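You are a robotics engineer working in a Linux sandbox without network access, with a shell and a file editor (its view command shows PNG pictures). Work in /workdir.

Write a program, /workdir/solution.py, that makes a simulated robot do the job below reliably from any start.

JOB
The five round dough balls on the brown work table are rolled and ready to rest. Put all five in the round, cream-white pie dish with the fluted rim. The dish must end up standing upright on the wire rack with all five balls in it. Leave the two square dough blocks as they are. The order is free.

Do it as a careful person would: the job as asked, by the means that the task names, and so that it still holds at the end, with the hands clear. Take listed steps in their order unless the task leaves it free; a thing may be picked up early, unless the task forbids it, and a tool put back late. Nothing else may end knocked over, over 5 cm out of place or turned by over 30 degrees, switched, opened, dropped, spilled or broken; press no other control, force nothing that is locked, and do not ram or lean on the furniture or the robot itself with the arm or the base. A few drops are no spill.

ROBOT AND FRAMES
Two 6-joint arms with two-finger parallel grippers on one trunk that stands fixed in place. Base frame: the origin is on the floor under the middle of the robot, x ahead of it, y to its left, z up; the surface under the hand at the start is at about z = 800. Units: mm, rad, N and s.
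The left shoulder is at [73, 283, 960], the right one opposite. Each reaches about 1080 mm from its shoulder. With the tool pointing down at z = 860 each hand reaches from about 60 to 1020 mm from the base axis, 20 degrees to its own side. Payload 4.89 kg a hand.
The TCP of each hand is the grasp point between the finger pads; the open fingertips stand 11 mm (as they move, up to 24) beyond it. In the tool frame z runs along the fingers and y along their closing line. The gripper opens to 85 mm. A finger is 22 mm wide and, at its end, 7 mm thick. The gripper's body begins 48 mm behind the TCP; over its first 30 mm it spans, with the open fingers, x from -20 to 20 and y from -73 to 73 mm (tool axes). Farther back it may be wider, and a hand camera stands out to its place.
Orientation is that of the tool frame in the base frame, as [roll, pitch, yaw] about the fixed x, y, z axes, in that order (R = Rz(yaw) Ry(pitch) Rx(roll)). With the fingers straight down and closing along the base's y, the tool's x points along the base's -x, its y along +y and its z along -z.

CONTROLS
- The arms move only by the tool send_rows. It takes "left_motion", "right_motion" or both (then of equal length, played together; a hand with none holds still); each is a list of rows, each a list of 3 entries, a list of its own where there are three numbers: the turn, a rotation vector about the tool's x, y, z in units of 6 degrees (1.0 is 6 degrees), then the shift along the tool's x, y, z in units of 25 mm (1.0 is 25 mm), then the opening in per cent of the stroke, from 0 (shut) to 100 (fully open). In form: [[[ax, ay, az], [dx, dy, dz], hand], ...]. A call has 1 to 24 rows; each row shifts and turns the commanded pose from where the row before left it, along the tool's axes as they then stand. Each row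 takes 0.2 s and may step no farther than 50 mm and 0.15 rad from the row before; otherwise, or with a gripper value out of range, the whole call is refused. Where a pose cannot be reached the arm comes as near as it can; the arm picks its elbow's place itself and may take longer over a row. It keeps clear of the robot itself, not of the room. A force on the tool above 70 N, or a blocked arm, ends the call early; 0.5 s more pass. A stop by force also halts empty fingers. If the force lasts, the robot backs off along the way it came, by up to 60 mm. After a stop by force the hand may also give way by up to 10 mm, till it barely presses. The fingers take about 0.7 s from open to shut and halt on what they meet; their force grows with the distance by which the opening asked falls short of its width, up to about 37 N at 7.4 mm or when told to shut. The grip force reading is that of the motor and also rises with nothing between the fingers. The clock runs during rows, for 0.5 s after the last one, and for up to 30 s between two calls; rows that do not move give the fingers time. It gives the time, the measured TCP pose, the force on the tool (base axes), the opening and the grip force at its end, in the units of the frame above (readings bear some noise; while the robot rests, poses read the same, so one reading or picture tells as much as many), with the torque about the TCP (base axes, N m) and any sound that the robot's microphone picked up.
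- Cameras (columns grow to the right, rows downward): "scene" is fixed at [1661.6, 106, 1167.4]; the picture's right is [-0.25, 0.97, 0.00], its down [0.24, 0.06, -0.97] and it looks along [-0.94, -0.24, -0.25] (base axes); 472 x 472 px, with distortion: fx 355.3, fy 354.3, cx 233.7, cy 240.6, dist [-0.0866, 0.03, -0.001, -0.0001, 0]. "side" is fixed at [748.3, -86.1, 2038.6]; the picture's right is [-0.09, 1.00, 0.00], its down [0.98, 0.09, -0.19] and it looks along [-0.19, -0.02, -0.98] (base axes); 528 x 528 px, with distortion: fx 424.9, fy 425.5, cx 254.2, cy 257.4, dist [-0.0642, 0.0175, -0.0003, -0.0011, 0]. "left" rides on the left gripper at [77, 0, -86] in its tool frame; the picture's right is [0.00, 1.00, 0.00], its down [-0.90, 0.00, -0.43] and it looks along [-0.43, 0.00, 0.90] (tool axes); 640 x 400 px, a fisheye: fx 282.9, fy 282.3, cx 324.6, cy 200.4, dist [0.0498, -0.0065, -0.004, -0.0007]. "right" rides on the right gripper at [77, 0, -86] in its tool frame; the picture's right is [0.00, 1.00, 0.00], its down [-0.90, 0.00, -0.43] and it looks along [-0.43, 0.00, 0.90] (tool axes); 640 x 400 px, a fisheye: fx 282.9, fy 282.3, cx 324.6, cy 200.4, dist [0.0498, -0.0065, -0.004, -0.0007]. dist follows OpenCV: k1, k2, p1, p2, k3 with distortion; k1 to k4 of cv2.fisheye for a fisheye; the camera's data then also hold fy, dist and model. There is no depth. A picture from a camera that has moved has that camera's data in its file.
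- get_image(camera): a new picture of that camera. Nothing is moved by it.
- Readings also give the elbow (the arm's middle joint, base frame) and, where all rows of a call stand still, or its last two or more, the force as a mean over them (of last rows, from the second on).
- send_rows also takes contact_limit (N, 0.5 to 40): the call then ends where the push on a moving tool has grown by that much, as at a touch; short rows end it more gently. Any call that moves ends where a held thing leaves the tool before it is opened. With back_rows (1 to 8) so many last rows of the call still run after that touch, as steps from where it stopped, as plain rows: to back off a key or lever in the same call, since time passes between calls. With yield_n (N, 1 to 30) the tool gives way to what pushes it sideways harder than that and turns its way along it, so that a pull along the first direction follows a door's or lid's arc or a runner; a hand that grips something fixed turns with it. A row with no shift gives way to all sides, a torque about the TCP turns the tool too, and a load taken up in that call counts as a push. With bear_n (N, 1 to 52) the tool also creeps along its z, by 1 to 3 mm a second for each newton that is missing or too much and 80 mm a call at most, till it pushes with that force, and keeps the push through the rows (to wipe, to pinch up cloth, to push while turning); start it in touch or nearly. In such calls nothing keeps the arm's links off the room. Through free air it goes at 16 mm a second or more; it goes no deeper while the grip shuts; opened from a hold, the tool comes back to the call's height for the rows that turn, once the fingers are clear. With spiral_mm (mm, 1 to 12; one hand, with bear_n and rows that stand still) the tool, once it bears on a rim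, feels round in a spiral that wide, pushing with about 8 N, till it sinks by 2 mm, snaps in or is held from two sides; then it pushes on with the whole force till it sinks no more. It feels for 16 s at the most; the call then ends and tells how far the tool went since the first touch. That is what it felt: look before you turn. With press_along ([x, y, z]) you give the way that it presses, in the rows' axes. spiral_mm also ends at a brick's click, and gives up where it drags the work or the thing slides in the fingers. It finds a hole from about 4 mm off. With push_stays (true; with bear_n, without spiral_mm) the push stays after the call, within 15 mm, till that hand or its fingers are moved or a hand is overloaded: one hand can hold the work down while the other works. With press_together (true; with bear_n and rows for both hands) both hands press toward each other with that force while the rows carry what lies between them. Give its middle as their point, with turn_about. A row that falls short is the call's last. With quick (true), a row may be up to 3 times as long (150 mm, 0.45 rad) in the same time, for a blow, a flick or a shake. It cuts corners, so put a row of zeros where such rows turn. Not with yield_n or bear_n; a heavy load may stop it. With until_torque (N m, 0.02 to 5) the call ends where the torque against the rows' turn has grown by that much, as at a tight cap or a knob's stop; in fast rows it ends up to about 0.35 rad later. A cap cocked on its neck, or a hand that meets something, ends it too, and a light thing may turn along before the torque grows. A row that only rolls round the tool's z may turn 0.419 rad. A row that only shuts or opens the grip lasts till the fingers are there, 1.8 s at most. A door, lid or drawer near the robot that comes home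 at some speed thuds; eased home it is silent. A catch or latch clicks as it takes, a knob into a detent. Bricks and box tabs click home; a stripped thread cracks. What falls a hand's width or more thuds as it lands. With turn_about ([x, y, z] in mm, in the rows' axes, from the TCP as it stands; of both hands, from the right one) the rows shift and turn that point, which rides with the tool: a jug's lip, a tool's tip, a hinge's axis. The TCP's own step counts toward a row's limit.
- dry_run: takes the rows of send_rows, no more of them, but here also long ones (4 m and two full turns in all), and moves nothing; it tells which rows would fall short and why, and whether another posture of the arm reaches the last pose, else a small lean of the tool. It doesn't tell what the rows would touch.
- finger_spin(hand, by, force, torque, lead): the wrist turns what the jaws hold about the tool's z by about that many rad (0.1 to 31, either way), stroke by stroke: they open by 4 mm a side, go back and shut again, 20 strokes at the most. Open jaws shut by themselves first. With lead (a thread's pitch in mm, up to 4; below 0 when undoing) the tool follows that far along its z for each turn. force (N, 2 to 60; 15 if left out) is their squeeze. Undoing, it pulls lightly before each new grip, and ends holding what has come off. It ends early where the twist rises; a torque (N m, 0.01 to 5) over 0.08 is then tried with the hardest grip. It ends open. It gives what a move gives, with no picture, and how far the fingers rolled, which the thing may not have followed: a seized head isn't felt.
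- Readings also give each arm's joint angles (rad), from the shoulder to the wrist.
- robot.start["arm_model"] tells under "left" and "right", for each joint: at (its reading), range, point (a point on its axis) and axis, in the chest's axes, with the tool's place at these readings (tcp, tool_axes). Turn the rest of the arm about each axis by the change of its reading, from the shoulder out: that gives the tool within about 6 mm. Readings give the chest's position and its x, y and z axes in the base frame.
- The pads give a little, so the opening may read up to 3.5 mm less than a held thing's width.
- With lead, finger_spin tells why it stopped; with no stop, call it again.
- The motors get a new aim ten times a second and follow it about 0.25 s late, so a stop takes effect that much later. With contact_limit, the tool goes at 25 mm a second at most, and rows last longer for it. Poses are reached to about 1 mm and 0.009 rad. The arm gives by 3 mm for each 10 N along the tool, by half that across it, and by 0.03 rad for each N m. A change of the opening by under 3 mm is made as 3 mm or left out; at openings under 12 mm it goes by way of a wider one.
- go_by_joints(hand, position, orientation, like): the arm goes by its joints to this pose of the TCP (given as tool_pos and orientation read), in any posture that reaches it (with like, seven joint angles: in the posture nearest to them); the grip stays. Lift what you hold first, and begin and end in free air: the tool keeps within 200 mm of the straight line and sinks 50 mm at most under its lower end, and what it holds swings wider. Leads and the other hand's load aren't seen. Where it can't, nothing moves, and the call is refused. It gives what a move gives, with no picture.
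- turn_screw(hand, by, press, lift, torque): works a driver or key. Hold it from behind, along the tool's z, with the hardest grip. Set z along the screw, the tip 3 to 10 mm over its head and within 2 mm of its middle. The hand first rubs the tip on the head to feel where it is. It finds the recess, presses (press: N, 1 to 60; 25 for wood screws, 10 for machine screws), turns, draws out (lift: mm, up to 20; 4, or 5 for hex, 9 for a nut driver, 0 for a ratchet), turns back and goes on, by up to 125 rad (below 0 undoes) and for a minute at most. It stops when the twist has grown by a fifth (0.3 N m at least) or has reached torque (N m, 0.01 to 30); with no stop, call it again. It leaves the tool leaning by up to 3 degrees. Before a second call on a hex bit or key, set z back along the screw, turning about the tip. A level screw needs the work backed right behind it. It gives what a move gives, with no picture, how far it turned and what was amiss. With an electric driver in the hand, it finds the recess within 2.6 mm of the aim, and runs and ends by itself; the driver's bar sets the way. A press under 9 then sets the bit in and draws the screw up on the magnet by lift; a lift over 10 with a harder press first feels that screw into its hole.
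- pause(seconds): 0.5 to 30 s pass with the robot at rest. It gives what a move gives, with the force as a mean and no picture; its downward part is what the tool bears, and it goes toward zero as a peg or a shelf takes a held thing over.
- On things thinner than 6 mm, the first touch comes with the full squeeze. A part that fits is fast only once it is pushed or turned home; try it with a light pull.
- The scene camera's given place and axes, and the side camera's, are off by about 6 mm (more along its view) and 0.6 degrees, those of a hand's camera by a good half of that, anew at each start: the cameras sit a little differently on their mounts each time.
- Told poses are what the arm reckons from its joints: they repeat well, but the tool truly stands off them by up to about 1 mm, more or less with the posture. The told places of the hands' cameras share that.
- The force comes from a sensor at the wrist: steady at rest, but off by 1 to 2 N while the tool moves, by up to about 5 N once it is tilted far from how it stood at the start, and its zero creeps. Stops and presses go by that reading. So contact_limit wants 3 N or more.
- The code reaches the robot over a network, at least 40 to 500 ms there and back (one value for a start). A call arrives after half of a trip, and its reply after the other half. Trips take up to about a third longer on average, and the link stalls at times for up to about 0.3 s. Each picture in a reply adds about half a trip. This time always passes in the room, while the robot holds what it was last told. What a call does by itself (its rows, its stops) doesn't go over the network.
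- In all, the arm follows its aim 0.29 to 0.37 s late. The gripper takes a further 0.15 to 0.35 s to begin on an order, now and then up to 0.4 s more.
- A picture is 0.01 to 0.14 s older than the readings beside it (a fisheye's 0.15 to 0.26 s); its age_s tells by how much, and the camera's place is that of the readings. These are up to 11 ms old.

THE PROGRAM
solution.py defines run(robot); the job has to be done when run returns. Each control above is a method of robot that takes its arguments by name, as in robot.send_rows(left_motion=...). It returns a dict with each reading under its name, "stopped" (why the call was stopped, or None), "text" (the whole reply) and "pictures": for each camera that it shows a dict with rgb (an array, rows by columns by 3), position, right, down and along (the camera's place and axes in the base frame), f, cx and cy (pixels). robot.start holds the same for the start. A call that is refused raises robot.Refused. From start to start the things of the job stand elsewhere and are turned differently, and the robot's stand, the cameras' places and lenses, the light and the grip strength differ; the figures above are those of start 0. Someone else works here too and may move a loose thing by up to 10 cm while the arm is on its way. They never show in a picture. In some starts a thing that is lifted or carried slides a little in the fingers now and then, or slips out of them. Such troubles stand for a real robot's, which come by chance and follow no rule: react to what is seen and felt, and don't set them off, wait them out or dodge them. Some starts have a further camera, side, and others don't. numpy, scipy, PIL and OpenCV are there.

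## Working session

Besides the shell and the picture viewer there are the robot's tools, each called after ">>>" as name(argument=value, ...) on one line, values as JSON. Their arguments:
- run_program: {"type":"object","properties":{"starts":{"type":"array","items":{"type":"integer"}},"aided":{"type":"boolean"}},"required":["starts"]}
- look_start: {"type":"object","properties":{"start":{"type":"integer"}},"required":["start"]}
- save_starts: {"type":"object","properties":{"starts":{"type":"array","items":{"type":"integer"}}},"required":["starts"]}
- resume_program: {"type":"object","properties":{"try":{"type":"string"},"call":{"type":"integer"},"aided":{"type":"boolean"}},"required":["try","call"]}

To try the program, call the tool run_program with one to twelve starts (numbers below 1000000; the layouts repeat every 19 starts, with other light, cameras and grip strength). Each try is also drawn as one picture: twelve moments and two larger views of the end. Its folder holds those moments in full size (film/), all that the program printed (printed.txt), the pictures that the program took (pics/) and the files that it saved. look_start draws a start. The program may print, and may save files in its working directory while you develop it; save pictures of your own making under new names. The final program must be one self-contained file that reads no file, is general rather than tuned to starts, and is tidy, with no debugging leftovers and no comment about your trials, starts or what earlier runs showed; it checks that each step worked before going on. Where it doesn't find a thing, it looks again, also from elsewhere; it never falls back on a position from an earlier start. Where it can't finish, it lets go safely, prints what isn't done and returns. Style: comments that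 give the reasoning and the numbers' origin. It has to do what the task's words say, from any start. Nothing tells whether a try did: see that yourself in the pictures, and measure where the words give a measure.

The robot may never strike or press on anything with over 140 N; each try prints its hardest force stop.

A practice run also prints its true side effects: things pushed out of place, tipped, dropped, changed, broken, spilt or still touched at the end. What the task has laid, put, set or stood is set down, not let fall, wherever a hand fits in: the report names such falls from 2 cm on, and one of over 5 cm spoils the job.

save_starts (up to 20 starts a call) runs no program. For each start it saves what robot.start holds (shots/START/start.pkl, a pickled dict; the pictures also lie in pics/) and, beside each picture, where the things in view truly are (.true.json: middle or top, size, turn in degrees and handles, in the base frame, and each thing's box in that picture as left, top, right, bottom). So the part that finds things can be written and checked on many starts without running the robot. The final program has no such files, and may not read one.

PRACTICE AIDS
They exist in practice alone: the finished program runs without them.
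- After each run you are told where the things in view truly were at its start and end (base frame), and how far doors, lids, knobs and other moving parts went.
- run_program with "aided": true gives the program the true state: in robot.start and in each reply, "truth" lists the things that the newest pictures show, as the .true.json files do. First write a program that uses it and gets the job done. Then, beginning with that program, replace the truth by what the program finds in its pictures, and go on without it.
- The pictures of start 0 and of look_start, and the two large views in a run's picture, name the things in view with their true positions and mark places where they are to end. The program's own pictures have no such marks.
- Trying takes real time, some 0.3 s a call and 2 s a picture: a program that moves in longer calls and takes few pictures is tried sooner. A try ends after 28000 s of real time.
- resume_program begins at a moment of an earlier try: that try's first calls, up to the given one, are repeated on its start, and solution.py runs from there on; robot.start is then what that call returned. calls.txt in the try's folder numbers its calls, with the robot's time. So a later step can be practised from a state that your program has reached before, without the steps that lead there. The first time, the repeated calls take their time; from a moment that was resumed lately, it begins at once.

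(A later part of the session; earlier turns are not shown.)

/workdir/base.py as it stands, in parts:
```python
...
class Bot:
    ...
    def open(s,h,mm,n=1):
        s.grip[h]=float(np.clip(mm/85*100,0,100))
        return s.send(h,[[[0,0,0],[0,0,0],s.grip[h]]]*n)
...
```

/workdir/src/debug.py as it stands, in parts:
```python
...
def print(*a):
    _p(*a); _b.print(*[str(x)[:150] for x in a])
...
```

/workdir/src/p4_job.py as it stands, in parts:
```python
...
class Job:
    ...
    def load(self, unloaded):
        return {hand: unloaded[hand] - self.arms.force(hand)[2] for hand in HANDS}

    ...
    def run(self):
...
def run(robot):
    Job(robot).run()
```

>>> run_program(starts=[4,6,16,1,2,3,5,15,13,14,17,18], aided=true)

```text
start 4: the program ran to its end; ended at 373 s after 231 calls; force stops 0; side effects: none; picture: runs/010_start4/film.png
truly, at the start (base frame, mm): dough ball middle [703.0, -45.0, 820.0]; pie dish top [454.0, -83.0, 807.0], turned -170.0 degrees; dough ball middle [697.0, 33.0, 820.0]; dough ball middle [716.0, 165.0, 818.0]; dough ball middle [677.0, 279.0, 819.0]; dough ball middle [513.0, 254.0, 819.0]; pie dish middle [454.0, -83.0, 822.0], turned -170.0 degrees; rack top [870.0, -443.0, 818.0], turned 90.0 degrees; dough block middle [572.0, -269.0, 811.0]; dough block middle [518.0, -272.0, 811.0]; cooling rack middle [870.0, -443.0, 809.0], turned 90.0 degrees; clear bottle middle [810.0, 570.0, 1164.0], turned -90.0 degrees; lid middle [810.0, 570.0, 1263.0], turned -90.0 degrees
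truly, at the end (base frame, mm): dough ball middle [865.0, -363.0, 845.0]; pie dish top [864.0, -364.0, 825.0], turned -145.0 degrees; dough ball middle [836.0, -421.0, 846.0]; dough ball middle [808.0, -337.0, 843.0]; dough ball middle [926.0, -392.0, 844.0]; dough ball middle [894.0, -303.0, 844.0]; pie dish middle [864.0, -364.0, 840.0], turned -145.0 degrees; rack top [870.0, -443.0, 818.0], turned 90.0 degrees
Setback: the ball isn't in the hand.
Setback: the rack is not to be seen.
Setback: the rack is not to be seen.
Setback: the rack is not to be seen.
Setback: the rack is not to be seen.
Setback: the rack is not to be seen.
Setback: the rack is not to be seen.
Setback: the rack is not to be seen.
Setback: the rack is not to be seen.
Setback: the rack is not to be seen.
Setback: the rack is not to be seen.
Setback: the rack is not to be seen.
Done: all five balls lie in the dish on the rack.

start 6: the program ran to its end; ended at 404 s after 226 calls; force stops 0; side effects: none; picture: runs/010_start6/film.png
truly, at the start (base frame, mm): dough ball middle [653.0, -95.0, 820.0]; pie dish top [449.0, -64.0, 807.0], turned -82.0 degrees; dough ball middle [647.0, -17.0, 820.0]; dough ball middle [666.0, 115.0, 818.0]; dough ball middle [627.0, 229.0, 819.0]; dough ball middle [463.0, 204.0, 819.0]; pie dish middle [449.0, -64.0, 822.0], turned -82.0 degrees; rack top [904.0, -389.0, 818.0], turned -8.0 degrees; dough block middle [522.0, -319.0, 811.0]; dough block middle [468.0, -322.0, 811.0]; clear bottle middle [760.0, 520.0, 1164.0], turned -90.0 degrees; cooling rack middle [904.0, -389.0, 809.0], turned -8.0 degrees; steel dough pan middle [540.0, 685.0, 1085.0], turned -88.0 degrees; glossy yellow dough middle [609.0, 685.0, 1088.0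]; baking powder bottle middle [885.0, 525.0, 1169.0], turned 0.0 degrees
truly, at the end (base frame, mm): dough ball middle [806.0, -437.0, 845.0]; pie dish top [835.0, -381.0, 825.0], turned -58.0 degrees; dough ball middle [839.0, -378.0, 845.0]; dough ball middle [780.0, -352.0, 843.0]; dough ball middle [895.0, -409.0, 844.0]; dough ball middle [866.0, -323.0, 844.0]; pie dish middle [835.0, -381.0, 840.0], turned -58.0 degrees; rack top [904.0, -389.0, 818.0], turned -8.0 degrees
Setback: the rack is not to be seen.
Setback: the rack is not to be seen.
Setback: the rack is not to be seen.
Setback: the rack is not to be seen.
Setback: the rack is not to be seen.
Setback: the rack is not to be seen.
Setback: the rack is not to be seen.
Setback: the rack is not to be seen.
Setback: the rack is not to be seen.
Setback: the rack is not to be seen.
Setback: the rack is not to be seen.
Setback: the rack is not to be seen.
Done: all five balls lie in the dish on the rack.

start 16: the program ran to its end; ended at 396 s after 224 calls; force stops 0; side effects: none; picture: runs/010_start16/film.png
truly, at the start (base frame, mm): dough ball middle [603.0, -95.0, 820.0]; pie dish top [350.0, -140.0, 807.0], turned -172.0 degrees; dough ball middle [597.0, -17.0, 820.0]; dough ball middle [616.0, 115.0, 818.0]; dough ball middle [577.0, 229.0, 819.0]; dough ball middle [413.0, 204.0, 819.0]; pie dish middle [350.0, -140.0, 822.0], turned -172.0 degrees; rack top [714.0, -291.0, 818.0], turned -177.0 degrees; clear bottle middle [710.0, 520.0, 1164.0], turned -90.0 degrees; dough block middle [472.0, -319.0, 811.0]; dough block middle [418.0, -322.0, 811.0]; cooling rack middle [714.0, -291.0, 809.0], turned -177.0 degrees; baking powder bottle middle [835.0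, 525.0, 1169.0], turned 0.0 degrees; blue bottle middle [950.0, 530.0, 1174.0], turned -90.0 degrees; steel dough pan middle [490.0, 685.0, 1085.0], turned -88.0 degrees
truly, at the end (base frame, mm): dough ball middle [715.0, -293.0, 845.0]; pie dish top [714.0, -293.0, 825.0], turned 179.0 degrees; dough ball middle [661.0, -326.0, 845.0]; dough ball middle [683.0, -240.0, 843.0]; dough ball middle [751.0, -351.0, 844.0]; dough ball middle [771.0, -259.0, 844.0]; pie dish middle [714.0, -293.0, 840.0], turned 179.0 degrees; rack top [714.0, -291.0, 818.0], turned -177.0 degrees; clear bottle middle [710.0, 520.0, 1164.0], turned -90.0 degrees; cooling rack middle [714.0, -291.0, 809.0], turned -177.0 degrees; steel dough pan middle [490.0, 685.0, 1085.0], turned -88.0 degrees
Setback: the rack is not to be seen.
Setback: the rack is not to be seen.
Setback: the rack is not to be seen.
Setback: the rack is not to be seen.
Setback: the rack is not to be seen.
Setback: the rack is not to be seen.
Setback: the rack is not to be seen.
Setback: the rack is not to be seen.
Setback: the rack is not to be seen.
Setback: the rack is not to be seen.
Setback: the rack is not to be seen.
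Setback: the rack is not to be seen.
Done: all five balls lie in the dish on the rack.

start 1: the program ran to its end; ended at 367 s after 225 calls; force stops 0; side effects: none; picture: runs/010_start1/film.png
truly, at the start (base frame, mm): dough ball middle [653.0, -45.0, 820.0]; pie dish top [423.0, -62.0, 807.0], turned -104.0 degrees; dough ball middle [647.0, 33.0, 820.0]; dough ball middle [666.0, 165.0, 818.0]; dough ball middle [627.0, 279.0, 819.0]; dough ball middle [463.0, 254.0, 819.0]; pie dish middle [423.0, -62.0, 822.0], turned -104.0 degrees; rack top [834.0, -277.0, 818.0], turned -174.0 degrees; dough block middle [522.0, -269.0, 811.0]; clear bottle middle [760.0, 570.0, 1164.0], turned -90.0 degrees; dough block middle [468.0, -272.0, 811.0]; lid middle [760.0, 570.0, 1263.0], turned -90.0 degrees; cooling rack middle [834.0, -277.0, 809.0], turned -174.0 degrees; baking powder bottle middle [885.0, 575.0, 1169.0], turned 0.0 degrees; glossy yellow dough middle [609.0, 735.0, 1088.0]; steel dough pan middle [540.0, 735.0, 1085.0], turned -88.0 degrees
truly, at the end (base frame, mm): dough ball middle [834.0, -274.0, 845.0]; pie dish top [834.0, -277.0, 825.0], turned -99.0 degrees; dough ball middle [789.0, -321.0, 845.0]; dough ball middle [791.0, -232.0, 843.0]; dough ball middle [876.0, -322.0, 844.0]; dough ball middle [881.0, -229.0, 844.0]; pie dish middle [834.0, -277.0, 840.0], turned -99.0 degrees; rack top [834.0, -277.0, 818.0], turned -174.0 degrees
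Setback: the rack is not to be seen.
Setback: the rack is not to be seen.
Setback: the rack is not to be seen.
Setback: the rack is not to be seen.
Setback: the rack is not to be seen.
Setback: the rack is not to be seen.
Setback: the rack is not to be seen.
Setback: the rack is not to be seen.
Setback: the rack is not to be seen.
Setback: the rack is not to be seen.
Setback: the rack is not to be seen.
Setback: the rack is not to be seen.
Done: all five balls lie in the dish on the rack.

start 2: the program ran to its end; ended at 358 s after 225 calls; force stops 0; side effects: none; picture: runs/010_start2/film.png
truly, at the start (base frame, mm): dough ball middle [653.0, 5.0, 820.0]; pie dish top [420.0, 23.0, 807.0], turned 88.0 degrees; dough ball middle [647.0, 83.0, 820.0]; dough ball middle [666.0, 215.0, 818.0]; dough ball middle [627.0, 329.0, 819.0]; dough ball middle [463.0, 304.0, 819.0]; pie dish middle [420.0, 23.0, 822.0], turned 88.0 degrees; rack top [822.0, -286.0, 818.0], turned -162.0 degrees; dough block middle [522.0, -219.0, 811.0]; dough block middle [468.0, -222.0, 811.0]; cooling rack middle [822.0, -286.0, 809.0], turned -162.0 degrees; clear bottle middle [760.0, 620.0, 1164.0], turned -90.0 degrees; lid middle [760.0, 620.0, 1263.0], turned -90.0 degrees; steel dough pan middle [540.0, 785.0, 1085.0], turned -88.0 degrees; glossy yellow dough middle [609.0, 785.0, 1088.0]; baking powder bottle middle [885.0, 625.0, 1169.0], turned 0.0 degrees
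truly, at the end (base frame, mm): dough ball middle [824.0, -287.0, 845.0]; pie dish top [823.0, -287.0, 825.0], turned 94.0 degrees; dough ball middle [779.0, -331.0, 845.0]; dough ball middle [776.0, -239.0, 843.0]; dough ball middle [867.0, -332.0, 844.0]; dough ball middle [870.0, -241.0, 844.0]; pie dish middle [823.0, -287.0, 840.0], turned 94.0 degrees; rack top [822.0, -286.0, 818.0], turned -162.0 degrees
Setback: the rack is not to be seen.
Setback: the rack is not to be seen.
Setback: the rack is not to be seen.
Setback: the rack is not to be seen.
Setback: the rack is not to be seen.
Setback: the rack is not to be seen.
Setback: the rack is not to be seen.
Setback: the rack is not to be seen.
Setback: the rack is not to be seen.
Setback: the rack is not to be seen.
Setback: the rack is not to be seen.
Setback: the rack is not to be seen.
Done: all five balls lie in the dish on the rack.

start 3: the program ran to its end; ended at 407 s after 224 calls; force stops 0; side effects: none; picture: runs/010_start3/film.png
truly, at the start (base frame, mm): dough ball middle [603.0, -45.0, 820.0]; pie dish top [385.0, -19.0, 807.0], turned -178.0 degrees; dough ball middle [597.0, 33.0, 820.0]; dough ball middle [616.0, 165.0, 818.0]; dough ball middle [577.0, 279.0, 819.0]; dough ball middle [413.0, 254.0, 819.0]; pie dish middle [385.0, -19.0, 822.0], turned -178.0 degrees; rack top [767.0, -282.0, 818.0], turned -27.0 degrees; dough block middle [472.0, -269.0, 811.0]; dough block middle [418.0, -272.0, 811.0]; clear bottle middle [710.0, 570.0, 1164.0], turned -90.0 degrees; lid middle [710.0, 570.0, 1263.0], turned -90.0 degrees; cooling rack middle [767.0, -282.0, 809.0], turned -27.0 degrees; baking powder bottle middle [835.0, 575.0, 1169.0], turned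 0.0 degrees; glossy yellow dough middle [559.0, 735.0, 1088.0]; steel dough pan middle [490.0, 735.0, 1085.0], turned -88.0 degrees
truly, at the end (base frame, mm): dough ball middle [724.0, -327.0, 845.0]; pie dish top [769.0, -282.0, 825.0], turned -174.0 degrees; dough ball middle [771.0, -282.0, 845.0]; dough ball middle [723.0, -233.0, 843.0]; dough ball middle [813.0, -328.0, 844.0]; dough ball middle [817.0, -237.0, 844.0]; pie dish middle [769.0, -282.0, 840.0], turned -174.0 degrees; rack top [767.0, -282.0, 818.0], turned -27.0 degrees; cooling rack middle [767.0, -282.0, 809.0], turned -27.0 degrees
Setback: the rack is not to be seen.
Setback: the rack is not to be seen.
Setback: the rack is not to be seen.
Setback: the rack is not to be seen.
Setback: the rack is not to be seen.
Setback: the rack is not to be seen.
Setback: the rack is not to be seen.
Setback: the rack is not to be seen.
Setback: the rack is not to be seen.
Setback: the rack is not to be seen.
Setback: the rack is not to be seen.
Setback: the rack is not to be seen.
Done: all five balls lie in the dish on the rack.

start 5: the program ran to its end; ended at 369 s after 227 calls; force stops 0; side effects: none; picture: runs/010_start5/film.png
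truly, at the start (base frame, mm): dough ball middle [603.0, -45.0, 820.0]; pie dish top [395.0, -60.0, 807.0], turned -171.0 degrees; dough ball middle [597.0, 33.0, 820.0]; dough ball middle [616.0, 165.0, 818.0]; dough ball middle [577.0, 279.0, 819.0]; dough ball middle [413.0, 254.0, 819.0]; pie dish middle [395.0, -60.0, 822.0], turned -171.0 degrees; rack top [879.0, -266.0, 818.0], turned -141.0 degrees; dough block middle [472.0, -269.0, 811.0]; clear bottle middle [710.0, 570.0, 1164.0], turned -90.0 degrees; dough block middle [418.0, -272.0, 811.0]; cooling rack middle [879.0, -266.0, 809.0], turned -141.0 degrees; lid middle [710.0, 570.0, 1263.0], turned -90.0 degrees; baking powder bottle middle [835.0, 575.0, 1169.0], turned 0.0 degrees; glossy yellow dough middle [559.0, 735.0, 1088.0]; steel dough pan middle [490.0, 735.0, 1085.0], turned -88.0 degrees
truly, at the end (base frame, mm): dough ball middle [878.0, -266.0, 845.0]; pie dish top [879.0, -268.0, 825.0], turned -157.0 degrees; dough ball middle [842.0, -319.0, 845.0]; dough ball middle [915.0, -213.0, 843.0]; dough ball middle [928.0, -306.0, 844.0]; dough ball middle [825.0, -230.0, 844.0]; pie dish middle [879.0, -268.0, 840.0], turned -157.0 degrees; rack top [879.0, -266.0, 818.0], turned -141.0 degrees
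Setback: the ball isn't in the hand.
Setback: the rack is not to be seen.
Setback: the rack is not to be seen.
Setback: the rack is not to be seen.
Setback: the rack is not to be seen.
Setback: the rack is not to be seen.
Setback: the rack is not to be seen.
Setback: the rack is not to be seen.
Setback: the rack is not to be seen.
Setback: the rack is not to be seen.
Setback: the rack is not to be seen.
Setback: the rack is not to be seen.
Done: all five balls lie in the dish on the rack.

start 15: the program ran to its end; ended at 357 s after 223 calls; force stops 0; side effects: none; picture: runs/010_start15/film.png
truly, at the start (base frame, mm): dough ball middle [653.0, -95.0, 820.0]; pie dish top [412.0, -60.0, 807.0], turned -90.0 degrees; dough ball middle [647.0, -17.0, 820.0]; dough ball middle [666.0, 115.0, 818.0]; dough ball middle [627.0, 229.0, 819.0]; dough ball middle [463.0, 204.0, 819.0]; pie dish middle [412.0, -60.0, 822.0], turned -90.0 degrees; rack top [768.0, -380.0, 818.0], turned 6.0 degrees; dough block middle [522.0, -319.0, 811.0]; dough block middle [468.0, -322.0, 811.0]; clear bottle middle [760.0, 520.0, 1164.0], turned -90.0 degrees; lid middle [760.0, 520.0, 1263.0], turned -90.0 degrees; cooling rack middle [768.0, -380.0, 809.0], turned 6.0 degrees
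truly, at the end (base frame, mm): dough ball middle [733.0, -433.0, 845.0]; pie dish top [768.0, -381.0, 825.0], turned -75.0 degrees; dough ball middle [771.0, -381.0, 845.0]; dough ball middle [717.0, -346.0, 843.0]; dough ball middle [823.0, -420.0, 843.0]; dough ball middle [809.0, -330.0, 844.0]; pie dish middle [768.0, -381.0, 840.0], turned -75.0 degrees; rack top [768.0, -380.0, 818.0], turned 6.0 degrees; pale folded dough middle [464.0, 685.0, 1089.0]
Setback: the rack is not to be seen.
Setback: the rack is not to be seen.
Setback: the rack is not to be seen.
Setback: the rack is not to be seen.
Setback: the rack is not to be seen.
Setback: the rack is not to be seen.
Setback: the rack is not to be seen.
Setback: the rack is not to be seen.
Setback: the rack is not to be seen.
Setback: the rack is not to be seen.
Setback: the rack is not to be seen.
Setback: the rack is not to be seen.
Done: all five balls lie in the dish on the rack.

start 13: the program ran to its end; ended at 399 s after 225 calls; force stops 0; side effects: none; picture: runs/010_start13/film.png
truly, at the start (base frame, mm): dough ball middle [653.0, -45.0, 820.0]; pie dish top [412.0, -104.0, 807.0], turned -88.0 degrees; dough ball middle [647.0, 33.0, 820.0]; dough ball middle [666.0, 165.0, 818.0]; dough ball middle [627.0, 279.0, 819.0]; dough ball middle [463.0, 254.0, 819.0]; pie dish middle [412.0, -104.0, 822.0], turned -88.0 degrees; rack top [914.0, -289.0, 818.0], turned 109.0 degrees; dough block middle [522.0, -269.0, 811.0]; dough block middle [468.0, -272.0, 811.0]; clear bottle middle [760.0, 570.0, 1164.0], turned -90.0 degrees
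truly, at the end (base frame, mm): dough ball middle [913.0, -288.0, 845.0]; pie dish top [912.0, -290.0, 825.0], turned -73.0 degrees; dough ball middle [876.0, -341.0, 845.0]; dough ball middle [861.0, -254.0, 843.0]; dough ball middle [968.0, -327.0, 844.0]; dough ball middle [951.0, -235.0, 844.0]; pie dish middle [912.0, -290.0, 840.0], turned -73.0 degrees; rack top [914.0, -289.0, 818.0], turned 109.0 degrees
Setback: the rack is not to be seen.
Setback: the rack is not to be seen.
Setback: the rack is not to be seen.
Setback: the rack is not to be seen.
Setback: the rack is not to be seen.
Setback: the rack is not to be seen.
Setback: the rack is not to be seen.
Setback: the rack is not to be seen.
Setback: the rack is not to be seen.
Setback: the rack is not to be seen.
Setback: the rack is not to be seen.
Setback: the rack is not to be seen.
Done: all five balls lie in the dish on the rack.

start 14: the program ran to its end; ended at 218 s after 111 calls; force stops 0; side effects: none; picture: runs/010_start14/film.png
truly, at the start (base frame, mm): dough ball middle [603.0, -45.0, 820.0]; pie dish top [420.0, -82.0, 807.0], turned 87.0 degrees; dough ball middle [597.0, 33.0, 820.0]; dough ball middle [616.0, 165.0, 818.0]; dough ball middle [577.0, 279.0, 819.0]; dough ball middle [413.0, 254.0, 819.0]; pie dish middle [420.0, -82.0, 822.0], turned 87.0 degrees; rack top [874.0, -324.0, 818.0], turned 89.0 degrees; clear bottle middle [710.0, 570.0, 1164.0], turned -90.0 degrees; dough block middle [472.0, -269.0, 811.0]; baking powder bottle middle [835.0, 575.0, 1169.0], turned 0.0 degrees; lid middle [710.0, 570.0, 1263.0], turned -90.0 degrees; dough block middle [418.0, -272.0, 811.0]; glossy yellow dough middle [559.0, 735.0, 1088.0];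 steel dough pan middle [490.0, 735.0, 1085.0], turned -88.0 degrees; blue bottle middle [950.0, 580.0, 1174.0], turned -90.0 degrees
truly, at the end (base frame, mm): dough ball middle [874.0, -325.0, 845.0]; pie dish top [873.0, -327.0, 825.0], turned 106.0 degrees; dough ball middle [841.0, -381.0, 845.0]; dough ball middle [906.0, -272.0, 843.0]; dough ball middle [929.0, -359.0, 844.0]; dough ball middle [818.0, -295.0, 844.0]; pie dish middle [873.0, -327.0, 840.0], turned 106.0 degrees; rack top [874.0, -324.0, 818.0], turned 89.0 degrees; cooling rack middle [874.0, -324.0, 809.0], turned 89.0 degrees
Done: all five balls lie in the dish on the rack.

start 17: the program ran to its end; ended at 360 s after 229 calls; force stops 0; side effects: none; picture: runs/010_start17/film.png
truly, at the start (base frame, mm): dough ball middle [653.0, 5.0, 820.0]; pie dish top [442.0, -15.0, 807.0], turned -70.0 degrees; dough ball middle [647.0, 83.0, 820.0]; dough ball middle [666.0, 215.0, 818.0]; dough ball middle [627.0, 329.0, 819.0]; dough ball middle [463.0, 304.0, 819.0]; pie dish middle [442.0, -15.0, 822.0], turned -70.0 degrees; rack top [945.0, -141.0, 818.0], turned -87.0 degrees; clear bottle middle [760.0, 620.0, 1164.0], turned -90.0 degrees; dough block middle [522.0, -219.0, 811.0]; lid middle [760.0, 620.0, 1263.0], turned -90.0 degrees; dough block middle [468.0, -222.0, 811.0]; glossy yellow dough middle [609.0, 785.0, 1088.0]; steel dough pan middle [540.0, 785.0, 1085.0], turned -88.0 degrees; baking powder bottle middle [885.0, 625.0, 1169.0], turned 0.0 degrees; pale folded dough middle [464.0, 785.0, 1089.0]
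truly, at the end (base frame, mm): dough ball middle [943.0, -117.0, 845.0]; pie dish top [942.0, -119.0, 825.0], turned -56.0 degrees; dough ball middle [905.0, -170.0, 845.0]; dough ball middle [980.0, -66.0, 843.0]; dough ball middle [992.0, -154.0, 844.0]; dough ball middle [891.0, -82.0, 844.0]; pie dish middle [942.0, -119.0, 840.0], turned -56.0 degrees; rack top [945.0, -141.0, 818.0], turned -87.0 degrees
Setback: the rack is not to be seen.
Setback: the rack is not to be seen.
Setback: the rack is not to be seen.
Setback: the rack is not to be seen.
Setback: the rack is not to be seen.
Setback: the rack is not to be seen.
Setback: the rack is not to be seen.
Setback: the rack is not to be seen.
Setback: the rack is not to be seen.
Setback: the rack is not to be seen.
Setback: the rack is not to be seen.
Setback: the rack is not to be seen.
Done: all five balls lie in the dish on the rack.

start 18: the program ran to its end; ended at 389 s after 224 calls; force stops 0; side effects: none; picture: runs/010_start18/film.png
truly, at the start (base frame, mm): dough ball middle [653.0, -45.0, 820.0]; pie dish top [438.0, -64.0, 807.0], turned 168.0 degrees; dough ball middle [647.0, 33.0, 820.0]; dough ball middle [666.0, 165.0, 818.0]; dough ball middle [627.0, 279.0, 819.0]; dough ball middle [463.0, 254.0, 819.0]; pie dish middle [438.0, -64.0, 822.0], turned 168.0 degrees; rack top [846.0, -323.0, 818.0], turned 168.0 degrees; dough block middle [522.0, -269.0, 811.0]; dough block middle [468.0, -272.0, 811.0]; cooling rack middle [846.0, -323.0, 809.0], turned 168.0 degrees; clear bottle middle [760.0, 570.0, 1164.0], turned -90.0 degrees
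truly, at the end (base frame, mm): dough ball middle [847.0, -322.0, 845.0]; pie dish top [846.0, -324.0, 825.0], turned -168.0 degrees; dough ball middle [819.0, -379.0, 845.0]; dough ball middle [790.0, -294.0, 843.0]; dough ball middle [906.0, -351.0, 844.0]; dough ball middle [875.0, -263.0, 844.0]; pie dish middle [846.0, -324.0, 840.0], turned -168.0 degrees; rack top [846.0, -323.0, 818.0], turned 168.0 degrees
Setback: the rack is not to be seen.
Setback: the rack is not to be seen.
Setback: the rack is not to be seen.
Setback: the rack is not to be seen.
Setback: the rack is not to be seen.
Setback: the rack is not to be seen.
Setback: the rack is not to be seen.
Setback: the rack is not to be seen.
Setback: the rack is not to be seen.
Setback: the rack is not to be seen.
Setback: the rack is not to be seen.
Setback: the rack is not to be seen.
Done: all five balls lie in the dish on the rack.
```

```bash
cd /workdir && for s in 4 5; do echo == $s; grep -B22 -A12 "isn't in the hand" runs/010_start$s/log.txt | cut -c1-220; done; grep -h STOP runs/010*/log.txt | cut -c1-260; grep -ih "sound\|heard" runs/010*/log.txt | head
```

```text
== 4
   [21] t=35.0 R n4 p(453.9 -83.1 832.1) F(-0.4 -0.4 0.6) T(0.05 -0.05 -0.01) o62.5/61.9 g0.1 
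   [22] t=36.8 R n5 p(454.5 -82.9 900.0) F(-0.4 -0.4 0.3) T(0.07 -0.06 -0.02) o62.5/61.9 g0.0 
   [23] t=40.1 R n13 p(400.4 39.5 1239.8) F(-0.2 -0.9 -0.3) T(0.13 -0.03 -0.01) o85.2/85.0 g0.1 
   [24] pic right
      see_dish [455.2, -83.3, 800.0]
      see_dough ([(695, 32, 0.6), (454, -82, 0.6), (512, 253, 0.4), (714, 163, 0.4), (675, 276, 0.4)], 'known', 5, 'blocks', [[521, -269], [566, -267], [282, -508], [234, -502]])
   [25] t=44.4 R n16 p(695.6 33.9 910.3) F(0.4 -0.1 0.3) T(0.01 0.06 -0.01) o73.2/72.7 g0.0 
   [26] pic right
      see_dish None
      see_dough ([(697, 32, 0.4), (515, 250, 0.5)], 'known', 5, 'blocks', [[521, -269], [566, -267], [282, -508], [234, -502]])
      plan_place ([406.1, -124.5, 826.0], 'width', 58.1, 'lean', 0)
   [27] t=49.0 R n11 p(696.3 32.6 824.5) F(0.3 0.0 0.6) T(0.00 0.06 0.00) o73.2/72.7 g0.2 
   [28] pic right
   [29] t=50.6 R n2 p(696.3 32.6 824.6) F(0.1 -0.2 0.9) T(0.01 0.01 0.00) o51.5/50.9 g0.2 
   [30] t=52.2 R n4 p(696.2 32.4 823.9) F(-0.1 0.0 0.7) T(0.00 -0.01 0.01) o46.8/46.9 g0.0 STOP stopped in row 4 (right hand): the held thing left the tool; the commanded pose is now the measured one
   [31] t=53.7 R n4 p(696.2 32.4 823.9) F(0.0 0.1 0.6) T(-0.01 0.01 0.00) o44.0/43.9 g0.5 
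   [32] t=55.4 R n5 p(696.7 32.1 882.5) F(0.3 -0.5 0.2) T(0.08 0.04 -0.01) o44.0/43.9 g0.0 
      truth dough ball [684.0, 31.0, 821.0] None None
   [33] pic right
   [34] pic right
   [35] t=57.7 R n4 p(696.7 32.1 882.6) F(0.3 -0.7 0.2) T(0.12 0.04 -0.02) o64.0/64.1 g0.0 
   [36] t=58.8 R n2 p(696.5 32.1 900.4) F(0.3 0.3 0.3) T(-0.03 0.05 -0.03) o64.0/64.1 g0.0 
Setback: the ball isn't in the hand.
   [37] t=62.9 R n16 p(399.7 38.8 1240.3) F(0.6 -0.8 0.5) T(0.12 0.07 -0.02) o85.2/85.0 g0.1 
   [38] pic right
      see_dish [454.9, -83.4, 800.0]
      see_dough ([(683, 31, 0.5), (512, 253, 0.5), (454, -82, 0.5), (714, 164, 0.4), (676, 277, 0.3)], 'known', 5, 'blocks', [[524, -270], [563, -268], [238, -518], [282, -508]])
   [39] t=67.0 R n15 p(682.7 30.4 908.8) F(0.4 -0.3 0.7) T(0.04 0.05 0.00) o72.0/71.5 g0.0 
   [40] pic right
      see_dish None
      see_dough ([(514, 251, 0.6), (684, 31, 0.8)], 'known', 5, 'blocks', [[524, -270], [563, -268], [238, -518], [282, -508]])
      plan_place ([405.9, -124.5, 826.0], 'width', 49.1, 'lean', 0)
   [41] t=71.7 R n11 p(683.7 30.5 825.2) F(-0.1 -0.2 0.6) T(0.02 0.00 0.00) o72.0/71.5 g0.2 
   [42] pic right
   [43] t=73.5 R n2 p(683.7 30.6 825.2) F(0.2 -0.3 1.0) T(0.03 0.05 0.00) o46.0/46.0 g0.1 
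== 5
   [63] t=114.1 R n7 p(351.0 -9.9 832.8) F(0.7 0.0 1.3) T(0.01 0.09 0.00) o41.5/43.4 g0.3 
      truth dough ball [351.0, -10.0, 826.0] None None
   [64] t=116.0 R n4 p(351.2 -9.9 832.8) F(0.2 0.1 0.9) T(-0.03 0.02 0.00) o57.6/57.6 g0.1 
   [65] t=117.8 R n5 p(350.7 -10.3 899.9) F(0.4 0.2 0.4) T(-0.04 0.06 -0.03) o57.6/57.6 g0.0 
   [66] t=122.5 R n20 p(398.8 41.0 1239.4) F(0.1 0.1 0.3) T(-0.03 0.01 -0.01) o85.2/85.0 g0.1 
   [67] pic right
      see_dish [394.0, -58.3, 800.0]
      see_dough ([(344, -98, 0.8), (392, -56, 0.7), (577, 277, 0.5), (441, -14, 0.7), (351, -7, 0.8)], 'known', 5, 'blocks', [[418, -266], [218, -508], [461, -265]])
   [68] t=126.8 R n16 p(577.7 276.6 910.6) F(0.5 -0.3 0.8) T(0.02 0.07 0.01) o65.2/65.1 g0.0 
   [69] pic right
      see_dish None
      see_dough ([(576, 278, 0.4)], 'known', 5, 'blocks', [[418, -266], [218, -508], [461, -265]])
      plan_place ([435.1, -107.3, 826.0], 'width', 51.1, 'lean', 0)
   [70] t=131.5 R n11 p(576.7 278.5 825.9) F(0.4 -0.1 1.3) T(0.00 0.07 -0.01) o65.2/65.1 g0.1 
   [71] pic right
   [72] t=134.0 R n2 p(576.9 278.1 824.9) F(0.1 -0.2 0.8) T(0.01 0.03 0.01) o47.2/47.1 g0.1 
   [73] t=135.6 R n4 p(577.0 278.1 825.0) F(0.3 -0.1 1.0) T(-0.01 0.05 0.02) o43.2/43.1 g0.1 
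   [74] t=137.1 R n4 p(576.3 278.1 883.8) F(0.0 -0.2 0.5) T(0.01 0.01 -0.02) o43.2/43.1 g0.0 
   [75] pic right
   [76] pic right
   [77] t=139.4 R n4 p(576.3 278.0 883.5) F(0.1 -0.1 0.4) T(0.00 0.02 -0.03) o57.1/57.1 g0.2 
   [78] t=140.5 R n2 p(576.2 277.9 900.0) F(0.0 0.3 0.4) T(-0.05 0.00 -0.03) o57.1/57.1 g0.0 
Setback: the ball isn't in the hand.
   [79] t=144.4 R n16 p(398.5 40.7 1239.0) F(0.3 0.4 0.4) T(-0.06 0.06 -0.02) o85.2/85.0 g0.1 
   [80] pic right
      see_dish [394.2, -58.3, 800.0]
      see_dough ([(344, -98, 0.7), (392, -56, 0.7), (441, -14, 0.7), (351, -7, 0.8), (577, 276, 0.7)], 'known', 5, 'blocks', [[417, -266], [218, -508], [461, -266]])
   [81] t=148.8 R n16 p(575.5 275.7 908.8) F(0.4 -0.4 1.0) T(0.04 0.04 -0.01) o65.2/65.2 g0.0 
   [82] pic right
      see_dish None
      see_dough ([(576, 278, 0.6)], 'known', 5, 'blocks', [[417, -266], [218, -508], [461, -266]])
      plan_place ([435.3, -107.3, 826.0], 'width', 46.1, 'lean', 0)
   [83] t=153.4 R n11 p(575.8 279.1 825.2) F(0.5 0.0 0.6) T(0.00 0.06 0.00) o65.2/65.2 g0.0 
   [84] pic right
   [85] t=155.2 R n2 p(575.8 279.0 825.2) F(0.9 -0.5 0.7) T(0.04 0.08 0.00) o44.4/44.3 g0.1 
   [30] t=52.2 R n4 p(696.2 32.4 823.9) F(-0.1 0.0 0.7) T(0.00 -0.01 0.01) o46.8/46.9 g0.0 STOP stopped in row 4 (right hand): the held thing left the tool; the commanded pose is now the measured one
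   [12] t=24.2 R n2 p(645.3 -19.1 825.6) F(-0.3 0.0 0.2) T(0.01 -0.04 0.01) o50.8/50.9 g0.2 STOP stopped in row 2 (right hand): the held thing left the tool; the commanded pose is now the measured one
```

```bash
cd /workdir && grep -A62 plan_carry runs/010_start4/log.txt | cut -c1-230
```

```text
      plan_carry ({'left': 30, 'right': 20}, 'reach', 27, 28, [869.4, -360.3, 818.0], [85.0, 108.0])
   [101] t=182.7 L n15 p(461.7 36.5 923.2) F(-0.8 1.3 2.2) T(0.04 0.03 0.00) o26.5/26.0 g0.0 R n15 p(442.0 -203.1 922.7) F(-0.6 -0.5 0.2) T(0.05 -0.06 -0.08) o26.0/26.0 g0.1 
   [102] pic left
      see_dish [456.6, -85.8, 800.0]
   [103] pic right
      see_dish [457.4, -81.5, 800.0]
   [104] t=184.6 L n5 p(443.0 53.3 870.2) F(-0.3 1.1 2.1) T(0.07 0.08 -0.01) o26.5/26.0 g0.0 R n5 p(428.6 -219.3 873.7) F(-0.6 -0.5 -0.2) T(0.05 -0.06 -0.08) o26.0/26.0 g0.1 
   [105] t=187.2 L n6 p(463.5 34.7 837.7) F(-0.3 1.3 2.9) T(0.09 0.14 -0.02) o26.5/26.0 g0.0 R n6 p(443.4 -201.7 838.1) F(-0.2 -0.6 0.2) T(0.05 -0.02 -0.04) o26.0/26.0 g0.0 
   [106] t=189.3 L n4 p(462.9 36.1 837.3) F(-1.5 5.4 2.1) T(-0.06 -0.42 -0.38) o6.8/0.0 g21.1 R n4 p(444.9 -203.5 837.4) F(1.0 -6.1 0.4) T(-0.07 0.14 -0.08) o6.5/0.0 g20.7 
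   [107] t=191.6 L n8 p(462.1 35.9 873.1) F(-2.9 5.1 -3.8) T(0.01 -0.05 -0.61) o6.8/0.0 g20.7 R n8 p(444.3 -203.6 873.2) F(2.1 -5.0 -7.7) T(-0.09 0.08 -0.14) o6.5/0.0 g21.1 
      truth dough ball [454.0, -83.0, 863.0] None None
      truth dough ball [405.0, -124.0, 864.0] None None
      truth dough ball [413.0, -36.0, 861.0] None None
      truth dough ball [499.0, -134.0, 861.0] None None
      truth dough ball [505.0, -40.0, 861.0] None None
      truth pie dish [453.0, -83.0, 858.0] -169.0 0
   [108] t=197.2 L n24 p(690.5 -36.9 874.1) F(-4.0 1.8 -3.4) T(0.03 0.01 -0.57) o6.8/0.0 g20.5 R n24 p(718.6 -275.7 873.1) F(2.9 -1.7 -7.4) T(0.00 0.07 -0.16) o6.5/0.0 g20.7 
      truth dough ball [706.0, -155.0, 863.0] None None
      truth dough ball [665.0, -205.0, 864.0] None None
      truth dough ball [656.0, -117.0, 861.0] None None
      truth dough ball [759.0, -197.0, 862.0] None None
      truth dough ball [748.0, -103.0, 862.0] None None
      truth pie dish [705.0, -156.0, 859.0] -158.0 0
   [109] t=202.7 L n24 p(831.4 -246.7 876.6) F(-4.6 4.3 -2.2) T(-0.16 -0.21 -0.73) o6.8/0.0 g21.1 R n24 p(903.8 -477.7 874.4) F(4.0 -4.0 -9.8) T(-0.22 0.14 -0.18) o6.5/0.0 g20.6 
      truth dough ball [866.0, -362.0, 863.0] None None
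      truth dough ball [837.0, -420.0, 865.0] None None
      truth dough ball [810.0, -335.0, 861.0] None None
      truth dough ball [927.0, -392.0, 861.0] None None
      truth dough ball [896.0, -302.0, 861.0] None None
      truth pie dish [866.0, -363.0, 859.0] -146.0 1
   [110] t=203.8 L n2 p(831.2 -247.2 873.7) F(-4.9 3.5 -2.0) T(-0.04 -0.20 -0.67) o6.8/0.0 g20.9 R n2 p(903.6 -478.1 871.2) F(3.6 -3.3 -9.2) T(-0.25 0.10 -0.23) o6.5/0.0 g20.6 
      truth dough ball [866.0, -362.0, 860.0] None None
      truth dough ball [837.0, -420.0, 862.0] None None
      truth dough ball [809.0, -336.0, 858.0] None None
      truth dough ball [927.0, -393.0, 858.0] None None
      truth dough ball [896.0, -303.0, 858.0] None None
      truth pie dish [865.0, -363.0, 856.0] -146.0 1
   [111] t=204.9 L n2 p(831.7 -246.6 870.2) F(-4.0 4.6 -1.5) T(0.04 -0.05 -0.53) o6.8/0.0 g21.0 R n2 p(903.9 -478.5 868.3) F(3.5 -4.8 -9.7) T(-0.23 0.04 -0.15) o6.5/0.0 g20.5 
      truth dough ball [865.0, -363.0, 856.0] None None
      truth dough ball [837.0, -421.0, 858.0] None None
      truth dough ball [808.0, -337.0, 853.0] None None
      truth dough ball [926.0, -392.0, 855.0] None None
      truth dough ball [894.0, -303.0, 853.0] None None
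      truth pie dish [864.0, -364.0, 851.0] -145.0 1
   [112] t=206.1 L n2 p(831.4 -245.9 867.3) F(-3.5 3.9 -2.1) T(0.02 -0.08 -0.52) o6.5/0.0 g20.4 R n2 p(904.0 -477.9 865.3) F(2.9 -3.7 -8.9) T(-0.20 0.06 -0.10) o6.5/0.0 g20.6 
      truth dough ball [865.0, -363.0, 853.0] None None
      truth dough ball [837.0, -421.0, 855.0] None None
      truth dough ball [808.0, -337.0, 850.0] None None
      truth dough ball [926.0, -392.0, 852.0] None None
      truth dough ball [894.0, -303.0, 850.0] None None
      truth pie dish [864.0, -364.0, 848.0] -145.0 1
   [113] t=207.2 L n2 p(831.2 -246.5 863.9) F(-3.4 3.9 -1.7) T(-0.03 -0.04 -0.58) o6.5/0.0 g20.7 R n2 p(903.9 -478.0 861.8) F(3.0 -2.9 -8.3) T(-0.28 0.10 -0.11) o6.5/0.0 g20.4 
      truth dough ball [865.0, -363.0, 850.0] None None
      truth dough ball [837.0, -421.0, 851.0] None None
      truth dough ball [808.0, -337.0, 847.0] None None
      truth dough ball [926.0, -392.0, 848.0] None None
      truth dough ball [894.0, -303.0, 847.0] None None
      truth pie dish [864.0, -364.0, 845.0] -145.0 1
   [114] t=208.3 L n2 p(831.7 -246.3 861.4) F(-4.4 4.6 -1.6) T(0.03 -0.05 -0.59) o6.5/0.0 g20.6 R n2 p(904.0 -478.2 859.1) F(3.9 -4.1 -8.4) T(-0.27 0.14 -0.13) o6.5/0.0 g20.7 
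      truth dough ball [865.0, -363.0, 847.0] None None
      truth dough ball [894.0, -303.0, 844.0] None None
      truth pie dish [864.0, -364.0, 842.0] -145.0 1
   [115] t=209.4 L n2 p(831.3 -246.5 861.2) F(-4.7 3.9 3.0) T(0.24 -0.03 -0.52) o6.8/0.0 g20.8 R n2 p(903.8 -478.2 857.3) F(3.0 -4.2 -5.6) T(-0.16 -0.07 -0.12) o6.5/0.0 g20.9 
```

```bash
cd /workdir && python3 - <<'E'
import pickle,glob,cv2,numpy as np
ims=[]
for run,ns in(('010_start4',(28,33,42,46)),('010_start5',(71,75,84,88))):
    row=[]
    for n in ns:
        f=glob.glob(f'runs/{run}/view{n:03d}_*.pkl')
        if not f: print('no',run,n); row.append(np.zeros((300,400,3),np.uint8)); continue
        d=pickle.load(open(f[0],'rb')); im=d['picture']['rgb'][60:360,120:520,::-1].copy(); cv2.putText(im,f'{run[4:]} {n}',(5,25),0,.7,(0,255,0),2); row.append(im)
        print(run,n,d['p'],d['opening'],[ (t['centre'],t.get('top_z')) for t in d['truth'] if t['name']=='dough ball' and np.hypot(*(np.array(t['centre'][:2])-d['p'][:2]))<30])
    ims.append(np.hstack(row))
cv2.imwrite('v/a.png',np.vstack(ims))
E
sed -n 1,12p runs/010_start5/calls.txt | cut -c1-250; grep -n "^7[0-9]" runs/010_start5/calls.txt | cut -c1-400
```

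```text
010_start4 28 [696.3  32.6 824.5] 73.2 [([697.0, 33.0, 820.0], 841.0)]
010_start4 33 [696.7  32.1 882.5] 44.0 [([684.0, 31.0, 821.0], 843.0)]
010_start4 42 [683.7  30.5 825.2] 72.0 [([684.0, 31.0, 821.0], 843.0)]
010_start4 46 [683.8  30.6 882.8] 42.0 [([684.0, 32.0, 876.0], 899.0)]
010_start5 71 [576.7 278.5 825.9] 65.2 [([577.0, 279.0, 819.0], 838.0)]
010_start5 75 [576.3 278.1 883.8] 43.2 [([577.0, 279.0, 819.0], 839.0)]
010_start5 84 [575.8 279.1 825.2] 65.2 [([577.0, 279.0, 819.0], 839.0)]
010_start5 88 [576.6 278.4 883.1] 40.4 [([576.0, 279.0, 874.0], 894.0)]
1 3.4 s send_rows
2 5.7 s send_rows
3 5.8 s get_image
4 7.6 s send_rows
5 7.7 s get_image
6 11.7 s send_rows
7 11.8 s get_image
8 15.7 s send_rows
9 15.8 s get_image
10 20.3 s send_rows
11 20.5 s get_image
12 22.2 s send_rows
70:70 131.5 s send_rows
71:71 131.6 s get_image
72:72 134.0 s send_rows
73:73 135.6 s send_rows
74:74 137.1 s send_rows
75:75 137.2 s get_image
76:76 137.4 s get_image
77:77 139.4 s send_rows
78:78 140.5 s send_rows
79:79 144.4 s send_rows
```

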